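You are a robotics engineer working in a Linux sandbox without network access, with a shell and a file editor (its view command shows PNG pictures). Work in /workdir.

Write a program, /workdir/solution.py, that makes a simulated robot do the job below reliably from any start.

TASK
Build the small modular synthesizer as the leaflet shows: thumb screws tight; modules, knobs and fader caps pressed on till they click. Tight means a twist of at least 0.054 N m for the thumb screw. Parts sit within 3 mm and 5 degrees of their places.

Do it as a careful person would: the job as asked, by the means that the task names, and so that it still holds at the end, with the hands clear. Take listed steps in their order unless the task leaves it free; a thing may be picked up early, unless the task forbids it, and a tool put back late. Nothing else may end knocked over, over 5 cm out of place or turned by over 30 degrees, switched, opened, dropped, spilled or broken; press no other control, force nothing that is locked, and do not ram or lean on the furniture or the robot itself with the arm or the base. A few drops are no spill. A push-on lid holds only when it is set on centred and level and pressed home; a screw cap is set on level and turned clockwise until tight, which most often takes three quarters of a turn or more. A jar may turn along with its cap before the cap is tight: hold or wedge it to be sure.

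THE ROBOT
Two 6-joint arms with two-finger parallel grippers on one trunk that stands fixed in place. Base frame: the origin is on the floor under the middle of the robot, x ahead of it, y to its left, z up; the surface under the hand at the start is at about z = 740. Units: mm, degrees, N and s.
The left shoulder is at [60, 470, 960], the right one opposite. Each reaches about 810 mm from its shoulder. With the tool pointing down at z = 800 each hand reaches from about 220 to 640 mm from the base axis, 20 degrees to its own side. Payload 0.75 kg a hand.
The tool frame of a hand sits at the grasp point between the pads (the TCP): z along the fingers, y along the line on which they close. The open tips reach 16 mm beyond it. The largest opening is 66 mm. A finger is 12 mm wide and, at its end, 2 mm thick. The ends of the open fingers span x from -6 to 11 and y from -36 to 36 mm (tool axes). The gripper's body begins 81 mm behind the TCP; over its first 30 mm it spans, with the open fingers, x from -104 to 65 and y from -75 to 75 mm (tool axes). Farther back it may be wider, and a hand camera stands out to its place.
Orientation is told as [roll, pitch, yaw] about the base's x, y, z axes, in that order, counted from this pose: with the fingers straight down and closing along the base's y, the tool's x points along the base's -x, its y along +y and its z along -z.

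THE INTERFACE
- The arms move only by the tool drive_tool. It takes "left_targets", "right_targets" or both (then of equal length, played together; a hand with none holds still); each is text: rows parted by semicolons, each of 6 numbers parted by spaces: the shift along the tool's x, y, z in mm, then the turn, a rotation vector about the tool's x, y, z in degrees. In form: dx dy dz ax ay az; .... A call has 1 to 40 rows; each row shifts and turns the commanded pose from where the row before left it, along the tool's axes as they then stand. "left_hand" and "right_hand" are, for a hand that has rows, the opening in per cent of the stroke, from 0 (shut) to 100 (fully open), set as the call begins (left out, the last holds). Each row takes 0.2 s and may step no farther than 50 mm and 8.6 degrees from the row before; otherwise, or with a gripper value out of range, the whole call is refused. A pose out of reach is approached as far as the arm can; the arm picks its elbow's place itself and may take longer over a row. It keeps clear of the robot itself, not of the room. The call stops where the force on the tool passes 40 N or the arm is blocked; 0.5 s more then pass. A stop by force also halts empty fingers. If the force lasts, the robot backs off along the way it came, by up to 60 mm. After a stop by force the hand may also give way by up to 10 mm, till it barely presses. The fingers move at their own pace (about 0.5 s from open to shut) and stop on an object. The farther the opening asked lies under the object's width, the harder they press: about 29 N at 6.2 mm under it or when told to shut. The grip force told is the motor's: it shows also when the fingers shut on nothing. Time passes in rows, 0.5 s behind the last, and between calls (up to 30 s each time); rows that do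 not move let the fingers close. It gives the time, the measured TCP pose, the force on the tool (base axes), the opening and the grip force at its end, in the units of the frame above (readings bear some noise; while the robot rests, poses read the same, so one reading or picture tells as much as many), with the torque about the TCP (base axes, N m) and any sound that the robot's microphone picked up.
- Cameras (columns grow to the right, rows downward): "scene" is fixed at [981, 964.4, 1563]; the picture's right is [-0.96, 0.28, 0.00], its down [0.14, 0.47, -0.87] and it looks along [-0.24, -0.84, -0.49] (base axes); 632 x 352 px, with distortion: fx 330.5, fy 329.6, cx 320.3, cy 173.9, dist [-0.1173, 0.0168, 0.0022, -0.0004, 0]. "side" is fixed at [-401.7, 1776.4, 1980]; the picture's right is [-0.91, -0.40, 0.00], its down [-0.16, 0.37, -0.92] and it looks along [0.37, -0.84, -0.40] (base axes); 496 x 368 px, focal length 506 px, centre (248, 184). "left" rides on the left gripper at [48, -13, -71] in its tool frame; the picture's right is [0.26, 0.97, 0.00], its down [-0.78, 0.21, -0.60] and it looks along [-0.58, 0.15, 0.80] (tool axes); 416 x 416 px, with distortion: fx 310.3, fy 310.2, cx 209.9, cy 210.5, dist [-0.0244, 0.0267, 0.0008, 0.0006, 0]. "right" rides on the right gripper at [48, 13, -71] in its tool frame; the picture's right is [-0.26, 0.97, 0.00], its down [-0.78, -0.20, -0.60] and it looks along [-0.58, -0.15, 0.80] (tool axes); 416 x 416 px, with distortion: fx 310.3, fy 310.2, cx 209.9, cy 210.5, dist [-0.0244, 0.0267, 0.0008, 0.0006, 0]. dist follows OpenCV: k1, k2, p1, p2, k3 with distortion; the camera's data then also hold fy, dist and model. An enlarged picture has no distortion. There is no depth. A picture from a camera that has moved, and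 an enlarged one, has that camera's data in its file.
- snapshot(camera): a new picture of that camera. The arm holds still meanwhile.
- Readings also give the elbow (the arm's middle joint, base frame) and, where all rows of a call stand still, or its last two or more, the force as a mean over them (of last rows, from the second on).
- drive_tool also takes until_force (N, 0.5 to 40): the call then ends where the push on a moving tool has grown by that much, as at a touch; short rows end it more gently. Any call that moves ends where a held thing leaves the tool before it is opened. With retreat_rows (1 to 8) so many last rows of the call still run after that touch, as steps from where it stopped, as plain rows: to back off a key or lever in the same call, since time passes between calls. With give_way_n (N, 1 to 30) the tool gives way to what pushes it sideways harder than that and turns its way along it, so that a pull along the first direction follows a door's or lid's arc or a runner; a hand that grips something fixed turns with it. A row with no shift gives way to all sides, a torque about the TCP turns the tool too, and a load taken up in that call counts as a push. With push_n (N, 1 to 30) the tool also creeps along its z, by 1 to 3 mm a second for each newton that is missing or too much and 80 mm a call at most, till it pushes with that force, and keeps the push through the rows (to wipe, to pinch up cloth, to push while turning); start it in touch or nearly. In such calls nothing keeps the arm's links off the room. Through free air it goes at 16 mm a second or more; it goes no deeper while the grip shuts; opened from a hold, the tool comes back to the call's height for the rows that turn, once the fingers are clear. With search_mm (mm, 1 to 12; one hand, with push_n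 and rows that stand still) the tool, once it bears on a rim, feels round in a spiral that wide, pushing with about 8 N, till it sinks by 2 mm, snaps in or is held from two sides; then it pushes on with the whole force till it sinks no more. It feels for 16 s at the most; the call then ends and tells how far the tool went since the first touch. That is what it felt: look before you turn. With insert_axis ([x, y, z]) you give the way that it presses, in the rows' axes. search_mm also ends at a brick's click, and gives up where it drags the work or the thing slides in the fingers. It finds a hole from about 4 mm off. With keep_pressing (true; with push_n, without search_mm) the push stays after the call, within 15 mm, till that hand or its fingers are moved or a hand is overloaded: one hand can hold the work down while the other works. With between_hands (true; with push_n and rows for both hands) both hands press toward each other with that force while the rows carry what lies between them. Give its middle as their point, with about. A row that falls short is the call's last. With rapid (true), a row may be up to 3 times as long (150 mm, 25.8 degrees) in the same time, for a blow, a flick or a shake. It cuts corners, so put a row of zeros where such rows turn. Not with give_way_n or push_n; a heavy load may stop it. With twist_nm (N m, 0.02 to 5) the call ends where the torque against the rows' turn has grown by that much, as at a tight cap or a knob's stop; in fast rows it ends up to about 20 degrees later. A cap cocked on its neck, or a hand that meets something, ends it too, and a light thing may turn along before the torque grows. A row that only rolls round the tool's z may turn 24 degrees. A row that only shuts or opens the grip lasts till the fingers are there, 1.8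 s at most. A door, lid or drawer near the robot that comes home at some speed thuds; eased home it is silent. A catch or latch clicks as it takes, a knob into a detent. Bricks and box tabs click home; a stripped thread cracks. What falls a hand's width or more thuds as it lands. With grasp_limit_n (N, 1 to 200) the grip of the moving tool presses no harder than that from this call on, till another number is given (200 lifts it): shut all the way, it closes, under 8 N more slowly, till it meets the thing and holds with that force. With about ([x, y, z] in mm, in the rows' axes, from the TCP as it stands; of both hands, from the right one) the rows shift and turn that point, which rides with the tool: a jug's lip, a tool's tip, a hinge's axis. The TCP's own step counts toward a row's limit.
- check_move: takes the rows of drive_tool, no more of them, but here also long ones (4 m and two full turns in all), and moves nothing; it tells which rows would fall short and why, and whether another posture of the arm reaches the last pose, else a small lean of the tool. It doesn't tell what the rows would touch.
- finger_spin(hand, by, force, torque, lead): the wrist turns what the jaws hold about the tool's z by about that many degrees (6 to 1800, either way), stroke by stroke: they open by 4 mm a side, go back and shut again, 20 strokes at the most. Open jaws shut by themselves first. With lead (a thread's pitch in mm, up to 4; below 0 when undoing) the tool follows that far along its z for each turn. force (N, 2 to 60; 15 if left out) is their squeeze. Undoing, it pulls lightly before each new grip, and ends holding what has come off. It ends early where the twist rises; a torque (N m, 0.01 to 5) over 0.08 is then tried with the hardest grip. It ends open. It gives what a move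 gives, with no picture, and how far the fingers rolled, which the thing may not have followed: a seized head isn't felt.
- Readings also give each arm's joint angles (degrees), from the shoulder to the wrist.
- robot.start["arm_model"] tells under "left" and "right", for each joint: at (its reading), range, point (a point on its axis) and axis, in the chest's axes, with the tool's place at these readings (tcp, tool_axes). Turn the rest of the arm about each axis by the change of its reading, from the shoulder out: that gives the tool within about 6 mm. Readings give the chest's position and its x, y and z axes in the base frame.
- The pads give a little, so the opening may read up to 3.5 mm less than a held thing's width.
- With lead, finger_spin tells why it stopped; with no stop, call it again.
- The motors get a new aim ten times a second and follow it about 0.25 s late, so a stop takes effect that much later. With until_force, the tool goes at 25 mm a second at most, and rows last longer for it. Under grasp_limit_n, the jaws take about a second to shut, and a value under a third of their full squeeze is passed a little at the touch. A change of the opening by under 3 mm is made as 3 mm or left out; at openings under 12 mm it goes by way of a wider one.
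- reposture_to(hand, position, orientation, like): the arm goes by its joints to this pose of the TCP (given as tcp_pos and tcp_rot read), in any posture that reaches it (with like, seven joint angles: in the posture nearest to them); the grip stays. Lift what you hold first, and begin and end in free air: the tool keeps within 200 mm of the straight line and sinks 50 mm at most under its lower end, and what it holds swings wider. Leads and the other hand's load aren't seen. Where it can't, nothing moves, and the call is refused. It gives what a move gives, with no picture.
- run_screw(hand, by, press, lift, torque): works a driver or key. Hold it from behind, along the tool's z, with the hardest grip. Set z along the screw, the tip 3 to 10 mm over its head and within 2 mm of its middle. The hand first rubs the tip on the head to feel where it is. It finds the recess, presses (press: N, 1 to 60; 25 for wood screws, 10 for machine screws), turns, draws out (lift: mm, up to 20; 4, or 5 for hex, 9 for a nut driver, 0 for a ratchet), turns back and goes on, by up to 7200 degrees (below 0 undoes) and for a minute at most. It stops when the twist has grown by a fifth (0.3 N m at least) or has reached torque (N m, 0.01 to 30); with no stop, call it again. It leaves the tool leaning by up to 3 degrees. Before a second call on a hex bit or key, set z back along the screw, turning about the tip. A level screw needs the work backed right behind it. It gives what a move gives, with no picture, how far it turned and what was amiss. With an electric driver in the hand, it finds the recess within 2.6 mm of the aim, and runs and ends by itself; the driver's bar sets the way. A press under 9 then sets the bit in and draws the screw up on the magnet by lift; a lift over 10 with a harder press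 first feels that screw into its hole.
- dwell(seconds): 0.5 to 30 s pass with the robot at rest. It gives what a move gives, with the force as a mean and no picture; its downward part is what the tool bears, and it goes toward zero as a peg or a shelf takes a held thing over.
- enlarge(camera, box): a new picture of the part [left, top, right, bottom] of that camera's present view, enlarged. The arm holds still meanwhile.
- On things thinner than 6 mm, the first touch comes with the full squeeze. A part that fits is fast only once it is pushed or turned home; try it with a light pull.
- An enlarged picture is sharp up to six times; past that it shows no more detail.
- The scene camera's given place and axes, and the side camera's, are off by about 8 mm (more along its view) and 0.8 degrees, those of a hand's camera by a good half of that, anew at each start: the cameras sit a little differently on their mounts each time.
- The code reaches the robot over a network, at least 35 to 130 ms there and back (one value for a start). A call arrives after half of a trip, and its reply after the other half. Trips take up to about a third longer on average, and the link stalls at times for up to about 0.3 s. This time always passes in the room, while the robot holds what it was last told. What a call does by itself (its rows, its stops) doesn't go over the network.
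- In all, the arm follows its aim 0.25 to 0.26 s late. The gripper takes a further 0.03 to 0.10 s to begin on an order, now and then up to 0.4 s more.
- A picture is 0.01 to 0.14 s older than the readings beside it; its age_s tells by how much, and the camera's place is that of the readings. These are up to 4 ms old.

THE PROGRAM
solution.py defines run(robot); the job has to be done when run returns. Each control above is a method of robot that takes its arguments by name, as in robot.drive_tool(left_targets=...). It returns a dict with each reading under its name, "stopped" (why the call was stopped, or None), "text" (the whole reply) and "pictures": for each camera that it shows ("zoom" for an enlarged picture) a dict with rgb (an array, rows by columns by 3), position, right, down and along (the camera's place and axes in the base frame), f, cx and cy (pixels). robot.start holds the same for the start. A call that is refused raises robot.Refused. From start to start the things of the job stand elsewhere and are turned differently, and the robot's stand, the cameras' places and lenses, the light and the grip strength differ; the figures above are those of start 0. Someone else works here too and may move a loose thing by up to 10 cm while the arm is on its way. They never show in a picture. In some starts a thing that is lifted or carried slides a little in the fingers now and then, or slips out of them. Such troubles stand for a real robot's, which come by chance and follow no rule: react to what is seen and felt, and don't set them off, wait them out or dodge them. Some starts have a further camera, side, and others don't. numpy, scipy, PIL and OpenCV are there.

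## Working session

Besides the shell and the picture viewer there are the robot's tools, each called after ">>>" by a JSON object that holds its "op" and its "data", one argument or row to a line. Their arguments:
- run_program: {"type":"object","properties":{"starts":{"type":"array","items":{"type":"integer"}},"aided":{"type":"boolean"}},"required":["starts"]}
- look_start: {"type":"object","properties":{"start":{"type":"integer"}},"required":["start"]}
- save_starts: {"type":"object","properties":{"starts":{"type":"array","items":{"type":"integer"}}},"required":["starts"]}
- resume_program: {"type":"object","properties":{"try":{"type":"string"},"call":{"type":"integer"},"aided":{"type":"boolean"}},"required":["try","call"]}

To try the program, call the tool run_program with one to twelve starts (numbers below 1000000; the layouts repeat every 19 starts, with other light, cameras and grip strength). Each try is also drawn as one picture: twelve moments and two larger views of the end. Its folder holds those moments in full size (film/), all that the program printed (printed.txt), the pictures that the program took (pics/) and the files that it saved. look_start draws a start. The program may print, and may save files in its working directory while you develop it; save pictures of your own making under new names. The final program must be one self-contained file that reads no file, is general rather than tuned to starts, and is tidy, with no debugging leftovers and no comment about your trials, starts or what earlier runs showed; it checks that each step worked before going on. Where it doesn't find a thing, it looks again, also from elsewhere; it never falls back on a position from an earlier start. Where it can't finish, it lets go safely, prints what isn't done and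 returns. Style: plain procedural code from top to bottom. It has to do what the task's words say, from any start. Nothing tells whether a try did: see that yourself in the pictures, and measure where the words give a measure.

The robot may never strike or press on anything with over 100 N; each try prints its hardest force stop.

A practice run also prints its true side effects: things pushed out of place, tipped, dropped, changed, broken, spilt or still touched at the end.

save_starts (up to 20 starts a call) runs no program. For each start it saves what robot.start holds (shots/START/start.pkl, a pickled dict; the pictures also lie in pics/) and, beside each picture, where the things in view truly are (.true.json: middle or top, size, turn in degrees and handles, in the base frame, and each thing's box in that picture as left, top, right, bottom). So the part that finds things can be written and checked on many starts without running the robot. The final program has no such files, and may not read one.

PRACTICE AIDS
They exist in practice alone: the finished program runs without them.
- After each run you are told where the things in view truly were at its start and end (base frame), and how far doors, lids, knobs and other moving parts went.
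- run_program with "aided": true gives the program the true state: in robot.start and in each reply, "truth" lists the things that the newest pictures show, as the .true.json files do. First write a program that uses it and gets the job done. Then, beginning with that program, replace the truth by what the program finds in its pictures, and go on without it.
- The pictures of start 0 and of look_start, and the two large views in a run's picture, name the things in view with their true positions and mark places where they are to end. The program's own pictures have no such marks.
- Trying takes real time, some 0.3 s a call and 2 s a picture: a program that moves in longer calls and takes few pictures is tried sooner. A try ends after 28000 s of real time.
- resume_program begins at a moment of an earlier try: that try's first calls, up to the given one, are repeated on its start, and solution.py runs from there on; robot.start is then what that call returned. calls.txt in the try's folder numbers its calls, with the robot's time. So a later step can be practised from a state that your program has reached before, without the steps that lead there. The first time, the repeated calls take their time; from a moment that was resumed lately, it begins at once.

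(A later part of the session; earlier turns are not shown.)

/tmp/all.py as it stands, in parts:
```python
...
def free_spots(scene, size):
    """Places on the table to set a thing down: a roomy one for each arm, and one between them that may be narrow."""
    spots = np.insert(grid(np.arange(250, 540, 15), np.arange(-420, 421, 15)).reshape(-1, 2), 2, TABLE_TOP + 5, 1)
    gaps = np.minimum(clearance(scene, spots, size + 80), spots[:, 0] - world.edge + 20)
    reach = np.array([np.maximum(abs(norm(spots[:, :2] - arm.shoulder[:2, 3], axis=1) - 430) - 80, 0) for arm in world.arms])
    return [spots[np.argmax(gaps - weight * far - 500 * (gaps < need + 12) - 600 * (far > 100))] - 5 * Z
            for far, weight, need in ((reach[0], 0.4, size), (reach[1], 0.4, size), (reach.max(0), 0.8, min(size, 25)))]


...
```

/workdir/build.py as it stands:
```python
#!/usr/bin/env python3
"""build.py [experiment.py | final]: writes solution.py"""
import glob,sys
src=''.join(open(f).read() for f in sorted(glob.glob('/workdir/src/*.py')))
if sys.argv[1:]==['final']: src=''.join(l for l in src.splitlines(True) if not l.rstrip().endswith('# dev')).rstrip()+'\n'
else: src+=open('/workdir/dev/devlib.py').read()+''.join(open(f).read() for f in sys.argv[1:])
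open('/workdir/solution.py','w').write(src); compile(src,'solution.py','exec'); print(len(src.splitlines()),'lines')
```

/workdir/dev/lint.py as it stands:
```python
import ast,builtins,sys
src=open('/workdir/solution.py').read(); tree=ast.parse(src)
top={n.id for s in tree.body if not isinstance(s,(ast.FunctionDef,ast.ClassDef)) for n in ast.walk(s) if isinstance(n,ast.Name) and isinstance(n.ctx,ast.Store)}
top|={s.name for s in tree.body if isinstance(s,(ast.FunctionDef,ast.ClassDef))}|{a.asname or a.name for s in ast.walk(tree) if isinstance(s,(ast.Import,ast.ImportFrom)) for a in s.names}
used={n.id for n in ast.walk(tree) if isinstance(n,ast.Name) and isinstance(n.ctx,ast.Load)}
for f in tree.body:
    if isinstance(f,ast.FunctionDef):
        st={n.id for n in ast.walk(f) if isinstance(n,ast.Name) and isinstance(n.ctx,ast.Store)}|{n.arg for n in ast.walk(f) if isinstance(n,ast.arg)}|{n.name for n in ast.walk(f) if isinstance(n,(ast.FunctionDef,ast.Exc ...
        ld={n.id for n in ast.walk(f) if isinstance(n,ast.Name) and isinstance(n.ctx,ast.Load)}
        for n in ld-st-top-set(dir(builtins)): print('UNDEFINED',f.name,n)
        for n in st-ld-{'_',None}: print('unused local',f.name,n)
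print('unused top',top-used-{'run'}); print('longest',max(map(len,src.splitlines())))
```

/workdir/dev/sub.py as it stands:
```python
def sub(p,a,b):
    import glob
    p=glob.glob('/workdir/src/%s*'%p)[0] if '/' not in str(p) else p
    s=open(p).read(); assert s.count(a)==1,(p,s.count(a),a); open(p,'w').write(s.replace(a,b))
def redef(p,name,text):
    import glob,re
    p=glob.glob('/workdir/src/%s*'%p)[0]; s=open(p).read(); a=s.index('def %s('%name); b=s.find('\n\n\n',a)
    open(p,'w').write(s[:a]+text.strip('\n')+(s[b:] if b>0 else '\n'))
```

```bash
cd /workdir; head -5 dev/off.py | cut -c1-160; cp solution.py /tmp/sol_new.py; cp runs/032_start110/solution.py solution.py; (timeout 500 python3 dev/dry.py 032_start110 032_start105 032_start108 > /tmp/dryC.txt 2>&1 & timeout 500 python3 dev/dry.py 032_start112 032_start104 028_start41 > /tmp/dryD.txt 2>&1; wait); cp /tmp/sol_new.py solution.py; cat /tmp/dryC.txt /tmp/dryD.txt | sed 's/ [mkc][ona]:[0-3][lr]\b//g' | cut -c1-260; grep -a "plan white module\|work pose" runs/032_start110/log.txt | cut -c1-250; grep 110 /tmp/dryA.txt | cut -c1-200
```

```text
import os,glob,sys
os.environ.setdefault('DEVLOG','/dev/stdout'); os.environ['OMP_NUM_THREADS']='1'
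_src=''.join(open(f).read() for f in sorted(glob.glob('/workdir/src/*.py')))+open('/workdir/dev/devlib.py').read()
open('/tmp/all.py','w').write(_src); exec(compile(_src,'/tmp/all.py','exec'))
032_start110 L 15 ch:0r ch:6rl [W 43/2 354,-65,-90] mo:5l mo:X!!white module [497.5 180.5 776.1] yaw -1.9 tilt 0.3 [W 3/1 396,-80,-90] sc:0r sc:0r sc:8rrr sc:13rsrrr sc:9rrr ca:9r 40s
032_start105 L 10 ch:0r ch:6rl [W 1/1 391,160,-90] [W 9/2 391,160,-90] sc:3l sc:5l sc:5r sc:10rrr sc:X!!screw [ 445.9 -223.9  755.7] yaw 164.1 tilt 90.0 kn:2rl kn:2rl kn:2rl ca:2rl ca:8rrl 27s
032_start108 L 13 ch:0r ch:3rl [W 9/2 332,-5,-82] [W 2/2 388,-80,-74] sc:0r sc:6rr sc:X7rr sc:XX!!screw [ 398.9 -438.4  755.8] yaw -13.4 tilt 90.0 sc:X!!screw [ 396.8 -356.   755.7] yaw -167.4 tilt 90.0 kn:6rr ca:12rr ca:8rr 72s
032_start112 L 17 ch:0r ch:11rll [W 4/2 294,25,-82] [W 3/2 336,-35,-74] sc:15rrr sc:10rr sc:6rr sc:22rsrrr sc:17rsl kn:10rlr ca:X!!cap [ 415.3 -423.4  748. ] yaw -95.9 tilt 180.0 82s
032_start104 L 9 ch:4r ch:5rl [W 1/1 391,160,-90] [W 9/2 391,160,-90] sc:6rl sc:6rl sc:X14rr sc:X10rr sc:X!!screw [434.8 -89.8 755.7] yaw -157.8 tilt 90.0 kn:2rl kn:2rl kn:2rl kn:2rl ca:2rl ca:9rr 45s
028_start41 L 3 ch:0r ch:2rl [W 3/2 303,40,-90] [W 4/2 359,-35,-82] sc:0r sc:12rrr sc:X13rrr sc:X12rrr sc:X!!screw [ 398.4 -332.5  755.8] yaw 151.7 tilt 90.0 ca:8r 60s
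 509.2 work pose 42.937563858014286 2.149045668105537 [354.2 -65.  740. ] -90.0
 798.8 plan white module [497.8 180.3 775.9] yaw -1.9 tilt 0.2 cost 15.0 checks 4 l [498. 180. 776.] lean 31/-7 op 13 > l [535.   0. 762.] lean 31/8 op 13 > r [535.   0. 762.] lean 31/-8 op 13 > r [ 357. -169.  786.] lean 30/0 op 13
 830.0 plan white module [536.7  -0.7 764.2] yaw 91.0 tilt 6.3 cost 2.8 checks 2 r [537.  -1. 764.] lean 21/1 op 13 > r [ 357. -169.  786.] lean 20/0 op 13
 886.3 work pose 3.427644953965126 1.445351027622607 [396.2 -80.  740. ] -90.0
2301.7 work pose 2.0509535825844067 1.3430467129626324 [ 361.12 -100.55  739.39] -81.4530678353361
032_start110 L 15 ch:0r ch:6rl [W 43/2 354,-65,-90] mo:0l mo:0l mo:2l mo:5l mo:X!!white module [497.5 180.5 776.1] yaw -1.9 tilt 0.3 [W 3/1 396,-80,-90] sc:0r sc:0r sc:8rrr sc:13rsrrr sc:9rrr kn:1r kn
```

```bash
cd /workdir && python3 - <<'E'
exec(open('dev/sub.py').read())
sub('70',"""    return [spots[np.argmax(gaps - weight * far - 500 * (gaps < need + 12) - 600 * (far > 100))] - 5 * Z
            for far, weight, need in ((reach[0], 0.4, size), (reach[1], 0.4, size), (reach.max(0), 0.8, min(size, 25)))]
""","""    left, right = 0.4 * reach + 600 * (reach > 100)
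    return [spots[np.argmax(gaps - far - 500 * (gaps < need + 12))] - 5 * Z
            for far, need in ((left, size), (right, size), (0.8 * reach.max(0), min(size, 25)))]
""")
E
(timeout 500 python3 dev/dry.py 032_start110 032_start105 > /tmp/dryC.txt 2>&1 & timeout 500 python3 dev/dry.py 032_start102 031_start87 > /tmp/dryD.txt 2>&1; wait); cat /tmp/dryC.txt /tmp/dryD.txt | sed 's/\[W[^]]*\]//g; s/ [mkc][ona]:[0-3][lr]\b//g' | cut -c1-200; for s in 104 105 108 112; do echo == $s; grep -a "DRAG\|MISHAP" runs/032_start$s/log.txt | grep -av "cheek\|reach\|rack" | cut -c1-150; done
```

```text
032_start110 L 15 ch:0r ch:6rl  mo:5l mo:15lr  sc:0r sc:0r sc:8rrr sc:13rsrrr sc:9rrr ca:9r 37s
032_start105 L 10 ch:0r ch:6rl   sc:3l sc:5l sc:5r sc:10rrr sc:X!!screw [ 445.9 -223.9  755.7] yaw 164.1 tilt 90.0 kn:2rl kn:2rl kn:2rl ca:2rl ca:8rrl 23s
032_start102 L 7 ch:0r ch:10rll   sc:1r sc:0r sc:0r sc:15rsrr sc:8rrr kn:7rrr ca:6rrr 28s
031_start87 L 11 ch:0r ch:10rrl   sc:2r sc:1r sc:10rsrr sc:7rr sc:9rrr kn:2rl kn:2rl kn:6rr ca:5rr ca:7rrr 29s
== 104
 774.5 MISHAP the white module slipped out of the fingers
1247.5 MISHAP the grasp of the screw failed
1732.2 DRAG screw [431.  -88.4 755.7] yaw -65.7 tilt 89.5 [12.31  4.17  0.  ] [-1.19 -0.83  0.91] [-0.5 -1.5  6.9]
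1736.5 MISHAP stopped in row 6 (right hand): the held thing left the tool; the commanded pose is now the measured one
== 105
 861.5 MISHAP the blue module slipped out of the fingers
2115.2 DRAG screw [ 443.7 -221.8  755.5] yaw 142.1 tilt 89.2 [12.38 -3.97  0.  ] [1.9  2.13 1.05] [9.6 5.8 1.2]
2122.2 MISHAP the screw couldn't be grasped where it lay
2156.6 DRAG screw [ 443.6 -223.5  755.8] yaw 71.9 tilt 89.4 [12.59 -3.24  0.  ] [-0.69  1.17  1.56] [-4.2 -2.6 10.4]
2164.8 MISHAP the screw couldn't be grasped where it lay
== 108
1517.8 DRAG screw [ 396.6 -356.4  755.7] yaw 174.5 tilt 88.0 [-12.63  -3.08   0.  ] [-1.79 -0.08  0.72] [-0.9 -0.6 16.4]
1524.8 MISHAP the screw couldn't be grasped where it lay
1779.3 DRAG screw [ 396.7 -439.3  755.8] yaw 35.1 tilt 90.8 [-12.69   2.84   0.  ] [2.63 0.72 1.6 ] [-7.6 -1.9 17.1]
1787.5 MISHAP the screw couldn't be grasped where it lay
== 112
3526.9 DRAG white knob [ 264.  -184.7  748.7] yaw 7.3 tilt 90.0 [-12.89  -1.65   0.  ] [-2.04 -0.01  0.57] [-0.9 -2.1  8.4]
3534.4 MISHAP the white knob couldn't be grasped where it lay
```

```bash
cd /workdir && rm -rf src_033 && cp -r src src_033; python3 build.py final && python3 dev/lint.py; ls runs/032_start97 | grep -v "^[vf][0-9]\|^cp_"; ls runs/032_start97/film; awk 'length>140' solution.py | wc -l
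```

```text
2091 lines
unused top set()
longest 147
calls.pkl
calls.txt
film
film.png
log.txt
pics
printed.txt
solution.py
00_0s.png
01_54s.png
02_152s.png
03_242s.png
04_375s.png
05_569s.png
06_865s.png
07_1065s.png
08_1318s.png
09_1620s.png
10_2213s.png
11_2506s.png
8
```

View /workdir/runs/032_start97/film.png

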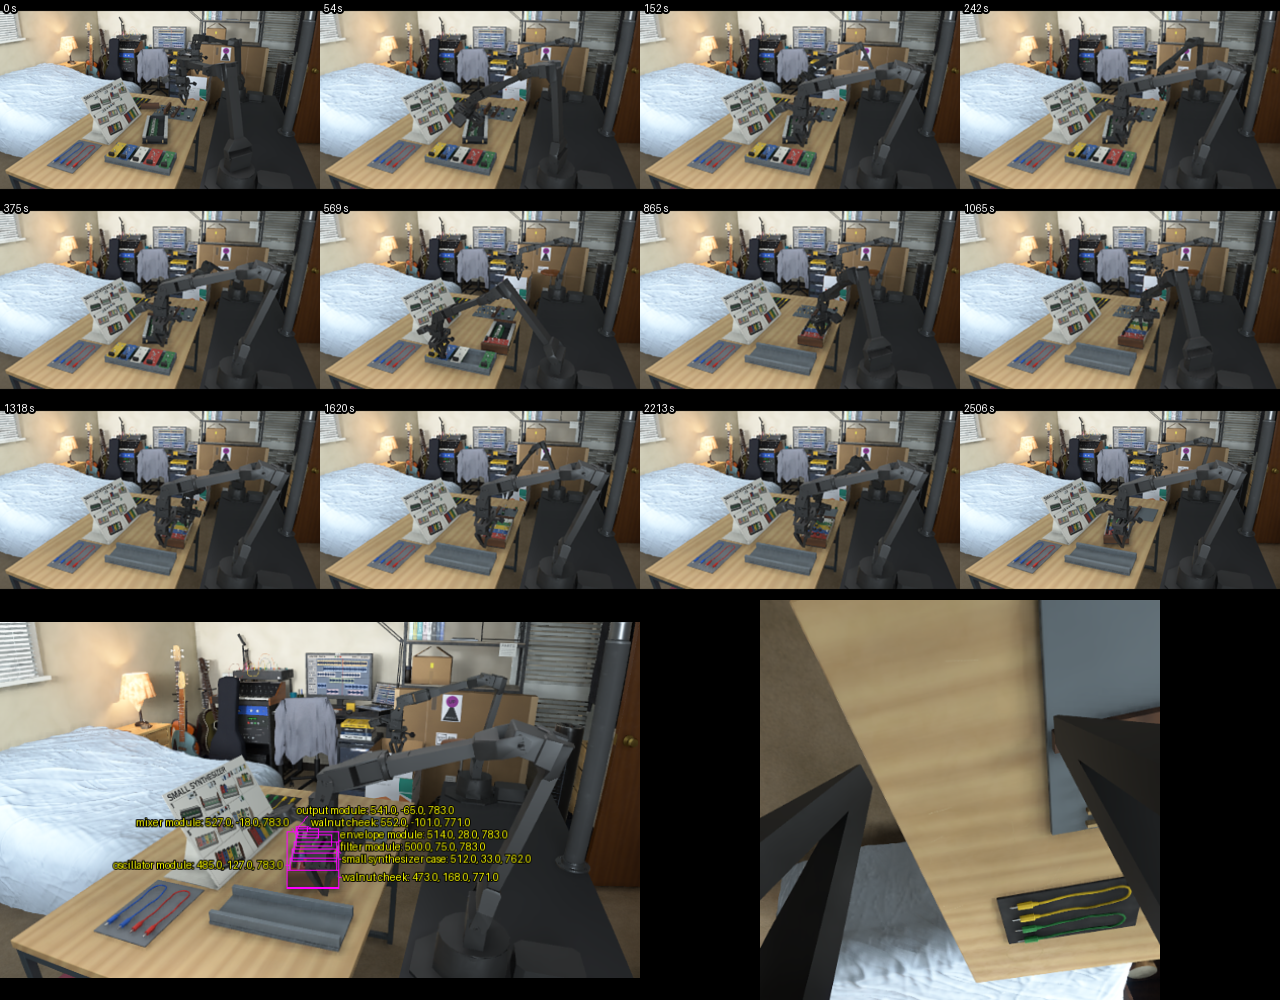

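```bash
cd /workdir; ls v pics | head -30; grep -a "view.* look" runs/032_start97/log.txt | head -2 | cut -c1-60
```

```text
pics:

v:
a.jpg
a.png
b.png
scenes0.png
scenes1.png
  37.9 view 7 look 1_finger:0.00 case:0.87
  39.4 view 8 look 1_finger:0.00 case:0.90
```

```bash
cd /workdir && sed -n 1,300p solution.py
```

```text
"""Builds the small modular synthesizer: cheeks, modules, thumb screws, knobs and fader caps.

Every thing is modelled by a few solids. Their edges are fitted to the pictures of the hand cameras,
which tells where the things are and how far the arms' readings are off. Grasps are planned on that model.
"""
import itertools
from types import SimpleNamespace as Record

import cv2
import numpy as np
from scipy.spatial.distance import cdist
from scipy.spatial.transform import Rotation


class Mishap(Exception):
    """A step didn't work. It may be tried again once the hands are free."""


# ---------------------------------------------------------------- poses

DEG = np.pi / 180
X, Y, Z = np.eye(3)
inv = np.linalg.inv
norm = np.linalg.norm


def unit(v):
    return v / np.maximum(norm(v, axis=-1, keepdims=True), 1e-9)


def turn(vector):
    """The rotation matrix of a rotation vector in degrees."""
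    return cv2.Rodrigues(np.asarray(vector, float) * DEG)[0]


def turn_of(R):
    """The rotation vector, in degrees, of a rotation or a pose (or of a stack of them)."""
    return Rotation.from_matrix(R[..., :3, :3]).as_rotvec(degrees=True)


def angle_between(a, b):
    return np.arccos(np.clip(np.sum(unit(a) * unit(b), -1), -1, 1)) / DEG


def pose(R=np.eye(3), at=(0, 0, 0)):
    T = np.zeros(np.broadcast_shapes(np.shape(R)[:-2], np.shape(at)[:-1]) + (4, 4))
    T[..., :3, :3], T[..., :3, 3], T[..., 3, 3] = R, at, 1
    return T


def shifted(T, by):
    return pose(at=by) @ T


def nudged(T, step):
    """T shifted by step[:3] and turned about its own origin by step[3:]."""
    return pose(turn(step[3:]) @ T[:3, :3], T[:3, 3] + step[:3])


def step_between(A, B):
    """The step that nudges pose A to pose B."""
    return np.r_[B[:3, 3] - A[:3, 3], turn_of(B[:3, :3] @ A[:3, :3].T)]


def apply(T, points):
    """Points (or one point) carried by a pose, or by each pose of a stack."""
    points = np.asarray(points, float)
    if points.ndim == 1:
        return T[..., :3, :3] @ points + T[..., :3, 3]
    return points @ np.swapaxes(T[..., :3, :3], -1, -2) + T[..., None, :3, 3]


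def about(axis, degrees):
    """Rotations about coordinate axis 0, 1 or 2, for one angle or an array of angles."""
    a = np.asarray(degrees, float) * DEG
    i, j = (axis + 1) % 3, (axis + 2) % 3
    R = np.zeros(a.shape + (3, 3))
    R[..., axis, axis] = 1
    R[..., i, i] = R[..., j, j] = np.cos(a)
    R[..., j, i], R[..., i, j] = np.sin(a), -np.sin(a)
    return R


def heading(v):
    return np.arctan2(v[..., 1], v[..., 0]) / DEG


# ---------------------------------------------------------------- solids

PAINT = {
    'table': (160, 136, 100), 'board': (86, 93, 100), 'walnut': (89, 69, 59), 'beech': (150, 130, 98),
    'black': (45, 47, 49), 'hole': (25, 25, 25), 'rail': (178, 184, 187), 'steel': (150, 150, 146),
    'pcb': (52, 80, 63), 'holder': (92, 98, 104), 'finger': (44, 43, 42), 'mirror': (62, 63, 56),
    'red': (148, 67, 62), 'blue': (72, 96, 138), 'yellow': (184, 162, 70), 'green': (64, 108, 74),
    'white': (182, 183, 174), 'paper': (150, 150, 145),
}
SHADES = {  # how much darker or lighter than that a paint may look, as a logarithm
    'black': (-1.2, 0.3), 'hole': (-1.2, 0.5), 'finger': (-0.8, 1.0), 'mirror': (-0.8, 0.6), 'steel': (-1, 0.4),
    'white': (-0.35, 0.2), 'walnut': (-0.9, 0.15), 'holder': (-0.9, 0.2), 'pcb': (-1, 0.2),
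}
PAINTS = list(PAINT)
PAINT_RGB = np.array(list(PAINT.values()), float)
BLOCK_FACES = [(0, 1, 3, 2), (4, 6, 7, 5), (0, 4, 5, 1), (2, 3, 7, 6), (0, 2, 6, 4), (1, 5, 7, 3)]
BLOCK_EDGES = [(a, a | bit) for a in range(8) for bit in (1, 2, 4) if not a & bit]


def box(paint, xs, ys, zs, blur=0.15):
    """A block. blur tells, in mm, how well a picture's edges follow its own; None: not at all."""
    corners = np.array(list(itertools.product(sorted(xs), sorted(ys), sorted(zs))), float)
    return {'paint': paint, 'corners': corners, 'radius': 0, 'blur': blur}


def rod(paint, x, y, radius, zs, blur=0.15):
    return {**box(paint, span(x, 2 * radius), span(y, 2 * radius), zs, blur), 'radius': radius}


def wedge(paint, low, high, blur=0.15):
    """A block that tapers between two sections, each (xs, ys, z)."""
    corners = [(sorted(xs)[i], sorted(ys)[j], z) for i in (0, 1) for j in (0, 1) for xs, ys, z in (low, high)]
    return {'paint': paint, 'corners': np.array(corners, float), 'radius': 0, 'blur': blur}


def span(middle, size):
    return middle - size / 2, middle + size / 2


def edge_marks(solid):
    """Rows of point, direction and radius along a solid's edges; a radius marks a rod's outline."""
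    corners, radius, marks = solid['corners'], solid['radius'], []

    def along(a, b, offset=0):
        count = int(np.clip(1.6 * norm(b - a) ** 0.55, 0, 40)) if norm(b - a) > 2.5 else 0
        marks.extend([*(a + (b - a) * (i + 1) / (count + 1)), *unit(b - a), offset] for i in range(count))

    if radius:
        low, high = corners[::2].mean(0), corners[1::2].mean(0)
        for end in (low, high) if high[2] - low[2] > 0.5 else (high,):
            for R in about(2, np.linspace(0, 360, 2 * int(4 + radius), endpoint=False)):
                marks.append([*(end + radius * R[:, 0]), *R[:, 1], 0])
        along(low, high, radius)
        along(low, high, -radius)
    else:
        flat = corners[1, 2] - corners[0, 2] < 0.5
        for a, b in BLOCK_EDGES:
            if a % 2 or not flat:
                along(corners[a], corners[b])
    return marks


def shape(solids):
    """Solids gathered in arrays: their faces as planes and their edges as marks."""
    corners = np.array([s['corners'] for s in solids])
    quads = corners[:, BLOCK_FACES]
    normals = unit(np.cross(quads[:, :, 2] - quads[:, :, 0], quads[:, :, 3] - quads[:, :, 1]))
    centre = corners.mean(1)
    marks = [m + [i, s['blur']] for i, s in enumerate(solids) if s['blur'] for m in edge_marks(s)]
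    return {'solids': solids, 'corners': corners, 'normals': normals, 'offsets': np.sum(normals * quads.mean(2), -1),
            'centre': centre, 'extent': norm(corners - centre[:, None], axis=-1).max(1),
            'radius': np.array([s['radius'] for s in solids], float),
            'paint': np.array([PAINTS.index(s['paint']) for s in solids]),
            'marks': np.array(marks, float).reshape(-1, 9)}


def joined(form, other, at):
    return shape(form['solids'] + [{**solid, 'corners': solid['corners'] + at} for solid in other['solids']])


def scenery(placed):
    """The solids of (shape, pose) pairs, all in one frame."""
    pieces = []
    for owner, (form, T) in enumerate(placed):
        normals, count = form['normals'] @ T[:3, :3].T, len(form['paint'])
        pieces.append({'normals': normals, 'offsets': form['offsets'] + normals @ T[:3, 3],
                       'centre': apply(T, form['centre']), 'axis': np.tile(T[:3, 2], (count, 1)),
                       'owner': np.full(count, owner), 'index': np.arange(count),
                       'extent': form['extent'], 'radius': form['radius'], 'paint': form['paint']})
    return {key: np.concatenate([piece[key] for piece in pieces]) for key in pieces[0]}


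def cast(scene, eye, rays):
    """For unit rays from eye: the distance to the first solid, that solid (or -1) and its normal."""
    towards = scene['centre'] - eye
    ahead = rays @ towards.T
    ray, solid = np.nonzero(np.sum(towards ** 2, 1) - np.maximum(ahead, 0) ** 2 < scene['extent'] ** 2)
    normals = scene['normals'][solid]
    slope = np.einsum('nij,nj->ni', normals, rays[ray]) + 1e-12
    reach = (scene['offsets'] - scene['normals'] @ eye)[solid] / slope
    entries = np.where(slope < 0, reach, -1e9)
    face, rows = entries.argmax(1), np.arange(len(ray))
    enter, leave, normal = entries[rows, face], np.where(slope > 0, reach, 1e9).min(1), normals[rows, face]
    k = np.flatnonzero((scene['radius'][solid] > 0) & (enter < leave))
    axis, start, way = scene['axis'][solid[k]], -towards[solid[k]], rays[ray[k]]
    start, way = (v - axis * np.sum(v * axis, 1, keepdims=True) for v in (start, way))
    a, b = np.sum(way ** 2, 1) + 1e-12, np.sum(way * start, 1)
    inside = b * b - a * (np.sum(start ** 2, 1) - scene['radius'][solid[k]] ** 2)
    root = np.sqrt(np.maximum(inside, 0))
    near = (-b - root) / a
    normal[k] = np.where((near > enter[k])[:, None], unit(start + way * near[:, None]), normal[k])
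    enter[k] = np.maximum(enter[k], near)
    leave[k] = np.where(inside > 0, np.minimum(leave[k], (root - b) / a), -1e9)
    hits = np.flatnonzero((enter < leave) & (enter > 0))
    hits = hits[np.argsort(-enter[hits])]
    depth, first, facing = np.full(len(rays), 1e5), np.full(len(rays), -1), np.tile(Z, (len(rays), 1))
    depth[ray[hits]], first[ray[hits]], facing[ray[hits]] = enter[hits], solid[hits], normal[hits]
    return depth, first, facing


def clearance(scene, points, limit=30.0):
    """About how far each point is from the nearest solid, up to limit."""
    flat = points.reshape(-1, 3)
    point, solid = np.nonzero(cdist(flat, scene['centre']) < scene['extent'] + limit)
    beyond = np.einsum('nij,nj->ni', scene['normals'][solid], flat[point]) - scene['offsets'][solid]
    k = np.flatnonzero(scene['radius'][solid] > 0)
    radial = norm(np.cross(flat[point[k]] - scene['centre'][solid[k]], scene['axis'][solid[k]]), axis=1)
    beyond[k, 0], beyond[k, 1:4] = radial - scene['radius'][solid[k]], -1e3
    gaps = np.full(len(flat), float(limit))
    np.minimum.at(gaps, point, norm(np.maximum(beyond, 0), axis=1) + np.minimum(beyond.max(1), 0))
    return gaps.reshape(points.shape[:-1])


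# ---------------------------------------------------------------- the things

TABLE_TOP, NEAREST = 740.0, 195.0  # nearer than that, the robot's own body is in the way
RAIL_TOP, PANEL, SHAFT_TOP, SCREW_Y = 44.0, 2.4, 15.0, -57.0
MODULES = {  # width, place along the case, places of the shafts; in the leaflet's order
    'red': (60, -98, (20, -14)), 'blue': (46, -44, (20, -14)), 'yellow': (50, 5, (20,)),
    'green': (46, 54, (22, -14)), 'white': (50, 103, (4,)),
}
RACK_HOLES = [(-5, y, 21) for y in (-72, -36, 0, 36, 72)]
SIGNS = (-1, 1)


def spot(paint, x, y, radius, z, blur=0.15):
    return rod(paint, x, y, radius, (z, z + 0.02), blur)


def case_solids():
    solids = [box('black', (-149, 149), (-70, 70), (0, 8), 0.5), box('pcb', (-125, 125), (-7, 43), (8, 22), 0.4)]
    for s in SIGNS:
        solids += [box('rail', (-132.3, 132.3), (50 * s, 70 * s), (RAIL_TOP - 0.02, RAIL_TOP)),
                   box('mirror', (-132.3, 132.3), (50 * s, 70 * s), (32, RAIL_TOP - 0.02), None),
                   box('black', (-132.3, 132.3), (50 * s, 70 * s), (8, 32), None),
                   box('black', (128 * s, 132.3 * s), (-50, 50), (8, RAIL_TOP - 0.1), None)]
        solids += [rod('beech', 141 * s, 45 * t, 2.9, (8, 24.6), 0.4) for t in SIGNS]
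    for _, x, _ in MODULES.values():
        solids += [spot('hole', x, SCREW_Y, 1.8, RAIL_TOP), box('white', span(x, 31.2), span(20.1, 17.2), (22, 30.2), 0.25),
                   box('mirror', span(x, 24), span(20.1, 10), (30.2, 30.22), 0.25)]
    return solids


def board_solids():
    solids = [box('board', (-144.7, 144.7), (-99.7, 99.7), (0, 9), 0.4), box('walnut', (-17, 7), (-95, 95), (9, 21))]
    solids += [spot('hole', x, y, 2, z) for x, y, z in RACK_HOLES]
    return solids + [box('beech', (x + 9 * s, x + 15 * s), (35 * t, 55 * t), (9, 18.8), 0.4)
                     for x in (58, 118) for s in SIGNS for t in SIGNS]


def holder_solids():
    return [box('holder', (-164.5, 164.5), (-69.6, 69.6), (0, 7.5), 0.7)] + [
        box('holder', (-164.5, 164.5), (52 * s, 66 * s), (7.5, 33.6), 0.5) for s in SIGNS]


def module_solids(colour):
    width, _, shafts = MODULES[colour]
    solids = [box(colour, span(0, width + 0.3), (-64, 64), (-PANEL, 0)), spot('hole', 0, SCREW_Y, 2.4, 0, 0.4),
              box('black', (-13.4, 13.4), (47.8, 58.2), (0, 17.4), 0.5),
              box('black', span(0, width - 8), (-46, 46), (-14, -PANEL), None),
              box('black', (-11.5, 11.5), (15.5, 24.5), (-24, -14), None)]
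    for s in SIGNS:
        solids += [spot('rail', 13 * s, -38, 4, 2.3, 0.25), spot('hole', 13 * s, -38, 1.45, 2.32, 0.25)]
    if colour == 'white':  # its black lettering
        solids.append(box('paper', (-17, 17), (37, 47.8), (0, 0.02), None))
    return solids + [rod('steel', 0, y, 2.4, (2, SHAFT_TOP), 0.8) for y in shafts]


def knob_solids(colour):
    return [rod('black', 0, 0, 8.7, (-8, 7.4), 0.4), rod(colour, 0, 0, 7.9, (7.6, 8.05)), spot('hole', 0, 0, 3, -8.02, None)]


def finger_solids(s):
    return [wedge('finger', ((-20.5, 18.6), (5.25 * s, 25.2 * s), -36), ((-1.8, 8.2), (0.1 * s, 2.2 * s), 16.3), 0.1),
            wedge('finger', ((-30, 27), (8 * s, 42 * s), -81), ((-20.5, 18.6), (5.25 * s, 25.2 * s), -36), None),
            box('finger', (0, 27), (7 * s, 40 * s), (-81, -43), None)]


SHAPES = {
    'table': shape([box('table', (-1000, 2000), (-1500, 1500), (-40, 0), None)]),
    'case': shape(case_solids()), 'board': shape(board_solids()), 'holder': shape(holder_solids()),
    'leaflet': shape([wedge('paper', ((-210, 210), (-96, 96), 0), ((-210, 210), (37, 41), 265), None)]),
    'cheek': shape([box('walnut', (-7.85, 7.85), (-69.6, 69.6), (-22.9, 22.8), 0.35)]
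                   + [spot('hole', 0, 45 * s, 3.3, -22.92, 0.4) for s in SIGNS]),
    'screw': shape([rod('steel', 0, 0, 6.8, (-5.5, 5), 0.35), rod('steel', 0, 0, 4, (-8.5, -5.5), 0.35),
                    rod('steel', 0, 0, 1.6, (-18, -8.5), 0.35), spot('rail', 0, 0, 6.2, 5.48, 0.4)]),
    'cap': shape([box('green', (-6, 6), (-9, 9), (-8, 5.8), 0.35), box('green', (-5.5, 5.5), (-8.5, 8.5), (5.8, 7.8), 0.5),
                  box('white', (-0.9, 0.9), (-8.4, 8.4), (7.8, 8), 0.2), box('hole', (-3, 3), (-3, 3), (-8.02, -8), 0.3)]),
    **{colour + ' module': shape(module_solids(colour)) for colour in MODULES},
    **{colour + ' knob': shape(knob_solids(colour)) for colour in MODULES if colour != 'green'},
    **{f'{s} finger': shape(finger_solids(s)) for s in SIGNS},
}
```

```bash
cd /workdir; cat src/30* src/75* | grep -v "# dev"; awk 'length>140 {print FILENAME": "FNR": "$0}' src/*.py | grep -v "# dev"
```

```text
# ---------------------------------------------------------------- what is known, and how well
# Each thing and each link of an arm is a frame: a pose in its parent's axes with six unknowns.
# world.doubt is the covariance of all these unknowns.

world = Record(robot=None, frames=[], things=[], arms=[], doubt=None, clicked=False)


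def new_frame(name, parent, T, doubt, **more):
    count = 6 * len(world.frames)
    frame = Record(name=name, slot=slice(count, count + 6), parent=parent, pose=T, offsets=None, **more)
    world.frames.append(frame)
    world.doubt = np.pad(world.doubt, (0, 6))
    loosen(frame, doubt)
    return frame


def new_thing(kind):
    thing = new_frame(kind, None, pose(), 0, family=kind.split()[-1], shape=SHAPES[kind], known=False,
                      support=None, missed=False, seat=None, turns=0)
    world.things.append(thing)
    return thing


def loosen(frame, doubt):
    """Adds to the doubt of a frame's shift and turn. A held thing turns about the fingers' pads."""
    spread = np.eye(6)
    if any(frame is arm.holds for arm in world.arms):
        spread[:3, 3:] = np.cross(np.eye(3), frame.pose[:3, 3] - PADS).T * DEG
    world.doubt[frame.slot, frame.slot] += spread * np.square(doubt) @ spread.T


def placed(frame):
    """The frame's pose in the base frame."""
    return pose() if frame is None else placed(frame.parent) @ frame.pose


def put(thing, T, doubt, parent=None):
    """Takes the thing to be at T (base frame) and to move with parent from now on."""
    thing.parent, thing.pose, thing.known = parent, inv(placed(parent)) @ T, True
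    world.doubt[thing.slot] = world.doubt[:, thing.slot] = 0
    loosen(thing, doubt)


def rides_on(frame, carrier):
    return frame is not None and (frame is carrier or rides_on(frame.parent, carrier))


def is_held(thing):
    return any(thing.parent is arm.tool for arm in world.arms)


def named(kind):
    return [thing for thing in world.things if thing.name == kind]


def known_things(but=()):
    return [thing for thing in world.things if thing.known and not any(rides_on(thing, other) for other in but)]


def twists(frame):
    """How the frame moves with each unknown: the shift at the base's origin and the turn in radians."""
    out = np.zeros((6, len(world.doubt)))
    while frame is not None:
        above = placed(frame.parent)
        R = above[:3, :3]
        if frame.offsets is None:
            out[:, frame.slot] = np.block([[R, np.cross(apply(above, frame.pose[:3, 3]), R.T).T * DEG], [0 * R, R * DEG]])
        else:
            _, points, axes = linkage(frame.angles + frame.offsets)
            out[:, frame.slot] = np.c_[np.cross(apply(above, points), axes @ R.T), axes @ R.T].T * DEG
        frame = frame.parent
    return out


def belief():
    return [(frame.parent, frame.pose, frame.offsets) for frame in world.frames], world.doubt.copy()


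def restore(saved, step=None):
    """Goes back to a saved belief, and from there by a step in all unknowns."""
    world.doubt = saved[1].copy()
    for frame, state in zip(world.frames, saved[0]):
        frame.parent, frame.pose, frame.offsets = state
        if step is not None and frame.offsets is None:
            frame.pose = nudged(frame.pose, step[frame.slot])
        elif step is not None:
            frame.offsets = frame.offsets + step[frame.slot]
            frame.pose = linkage(frame.angles + frame.offsets)[0]


# ---------------------------------------------------------------- the arms' linkage

UPPER_ARM, FOREARM, HAND = np.array([59.55, 0, 300]), 300.0, 199.7
FLANGE = np.array([[0, 0, 1.0], [0, 1, 0], [-1, 0, 0]])
POINTING_DOWN = np.diag([-1.0, 1, -1])


def linkage(q):
    """The tool's pose seen from the shoulder, and a point and the direction of each joint's axis."""
    q = np.moveaxis(np.asarray(q, float), -1, 0)
    waist = about(2, q[0])
    elbow = waist @ about(1, q[1]) @ UPPER_ARM
    forearm = waist @ about(1, q[1] + q[2] - 90) @ about(0, q[3])
    wrist = elbow + FOREARM * forearm[..., 0]
    hand = forearm @ about(1, q[4]) @ about(0, q[5])
    return (pose(hand @ FLANGE, wrist + HAND * hand[..., 0]),
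            np.array([0 * elbow, 0 * elbow, elbow, wrist, wrist, wrist]),
            np.array([waist[..., 2], waist[..., 1], waist[..., 1], forearm[..., 0], forearm[..., 1], hand[..., 0]]))


def jacobian(q, point=(0, 0, 0)):
    """The shift of a point of the tool and the tool's turn for one degree of each joint."""
    T, points, axes = linkage(q)
    return np.c_[np.cross(axes, apply(T, point) - points) * DEG, axes].T


def joint_angles(T):
    """The inverse of linkage; the elbow's angle is nan where T is out of reach."""
    wrist = T[..., :3, 3] - HAND * T[..., :3, 2]
    far, upper, crank = norm(wrist, axis=-1), norm(UPPER_ARM), heading(UPPER_ARM[::-2])
    at_shoulder, at_elbow = (np.arccos(np.clip(c, -1, 1)) / DEG for c in (
        (upper ** 2 + far ** 2 - FOREARM ** 2) / (2 * upper * far), (far ** 2 - upper ** 2 - FOREARM ** 2) / (2 * upper * FOREARM)))
    q = [heading(wrist), angle_between(wrist, Z) - at_shoulder - crank, at_elbow + crank]
    M = np.swapaxes(about(2, q[0]) @ about(1, q[1] + q[2] - 90), -1, -2) @ T[..., :3, :3] @ FLANGE.T
    return np.stack([q[0], q[1], np.where(at_elbow > 0, q[2], np.nan), np.arctan2(M[..., 1, 0], -M[..., 2, 0]) / DEG,
                     np.arccos(np.clip(M[..., 0, 0], -1, 1)) / DEG, np.arctan2(M[..., 0, 1], M[..., 0, 2]) / DEG], -1)


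def angles_for(arm, T):
    """What the joints read when the tool truly is at T."""
    return joint_angles(inv(arm.base.pose) @ T) - arm.links.offsets


def tool_at(arm, q):
    return arm.base.pose @ linkage(q + arm.links.offsets)[0]


# ---------------------------------------------------------------- where the case is best worked on

def module_seat(colour):
    return pose(at=(MODULES[colour][1], 0, RAIL_TOP + PANEL))


def case_way(goal):
    """The poses through which the case slides to a goal."""
    start = placed(world.case)
    step = step_between(start, goal)
    return np.array([nudged(start, share * step) for share in np.linspace(0, 1, int(norm(step * [1, 1, 1, 2, 2, 2]) / 25) + 2)[1:]])


def in_the_way(goal):
    """The things that the case would brush against on its way to a goal, or come to stand too near to."""
    inverses, found = inv(np.r_[[placed(world.case)], case_way(goal)]), []
    for thing in known_things([world.case, world.table, world.left.tool, world.right.tool]):
        points = apply(inverses @ placed(thing), skin(thing.shape['corners'][:1], 8 if thing.family != 'leaflet' else 20))
        gaps = np.max(abs(points[..., :2]) - (149, 70), -1).min(1)
        if gaps.min() < min(gaps[0] - 1, 8) or gaps[-1] < min(gaps[0] - 1, 8 if thing.family in FURNISHINGS else 20):
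            found.append(thing)
    return found


def margin_of(poses):
    """How much table is left in front of the case, for a small part to fall on."""
    return apply(poses, SHAPES['case']['corners'][0])[..., 0].min(-1) - world.edge


def work_pose(for_modules):
    """A pose of the case in which the arms easily reach the seats of the modules or else those of the small parts,
    with nothing in the way there. The arm on whose side these lie is preferred."""
    here = placed(world.case)
    places = np.array(list(itertools.product(np.arange(world.edge + 71, 520, 14), range(-200, 221, 15), range(-130, -49, 8))))
    poses = pose(about(2, places[:, 2]), places * [1, 1, 0] + TABLE_TOP * Z)
    poses = np.r_[[here], poses[margin_of(poses) > 0]]
    costs = np.hypot(norm((poses - here)[:, :3, 3], axis=1), 5 * angle_between(poses[:, :3, 0], here[:3, 0])) / 250
    costs[1:] += 1
    costs += np.clip(1 - margin_of(poses) / 50, 0, 1) * (0.5 if for_modules else 2)
    for colour, (_, _, shafts) in MODULES.items():
        seats = poses[:, None] @ module_seat(colour)
        if for_modules:
            costs += np.minimum(reach_costs(seats @ grasps_of('module').poses, 12)[0].min(1), 30)
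        else:
            left, right = reach_costs(seats @ pose(POINTING_DOWN, [(0, y, 25) for y in (SCREW_Y, *shafts)]), 0)
            costs += np.minimum(np.minimum(left + 0.7, right), 30).sum(1)
    best = next(k for k in np.argsort(costs) if k == 0 or not in_the_way(poses[k]))
    return poses[best]


src/55_paths.py: 4: ROBOT_BODY = shape([box('black', (-250, 162), (-630, 630), (780, 845), None)] + [rod('black', 60, 470 * s, 105, (833, 1010), None) for s in SIGNS])
src/60_find.py: 31:     depth, paint = (cv2.resize(np.float32(image), tuple(view.size), interpolation=cv2.INTER_NEAREST) for image in (depth, scene['paint'][first]))
src/60_find.py: 113:     return [[T for score, T in options[:7] if score > 0.4 * options[0][0]] for options in found if options[0][0] > 0.04 * extent(thing) ** 2]
src/60_find.py: 117:     """Fits the thing to all views from a pose, free or kept to its ground. Gives the pose with the share of its edges and its area found."""
src/65_survey.py: 232:     border = np.r_[np.linspace((-200, -96, 1), (200, -96, 1), 24), *(np.linspace((210 * s, -91, 10), (210 * s, 30, 250), 12) for s in SIGNS)]
src/70_plan.py: 11:         + [(along_y, 3, (0, 0, -14.5), 3.5, (-120, -110, -100, 100, 110, 120), 1.5)] + [(line, 24, (0, 0, -6), 3.5, (0,), 3) for line in along_z],
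src/70_plan.py: 48:     return np.array([cost + 1.5 * strain(angles_for(arm, tools)) + 0.5 * strain(angles_for(arm, shifted(tools, 40 * Z))) for arm in world.arms])
src/90_job.py: 25:     found = sorted((thing for thing in things if thing.known), key=lambda thing: norm((placed(thing) - goal)[:3, 3]) - 500 * placed(thing)[2, 2])
```

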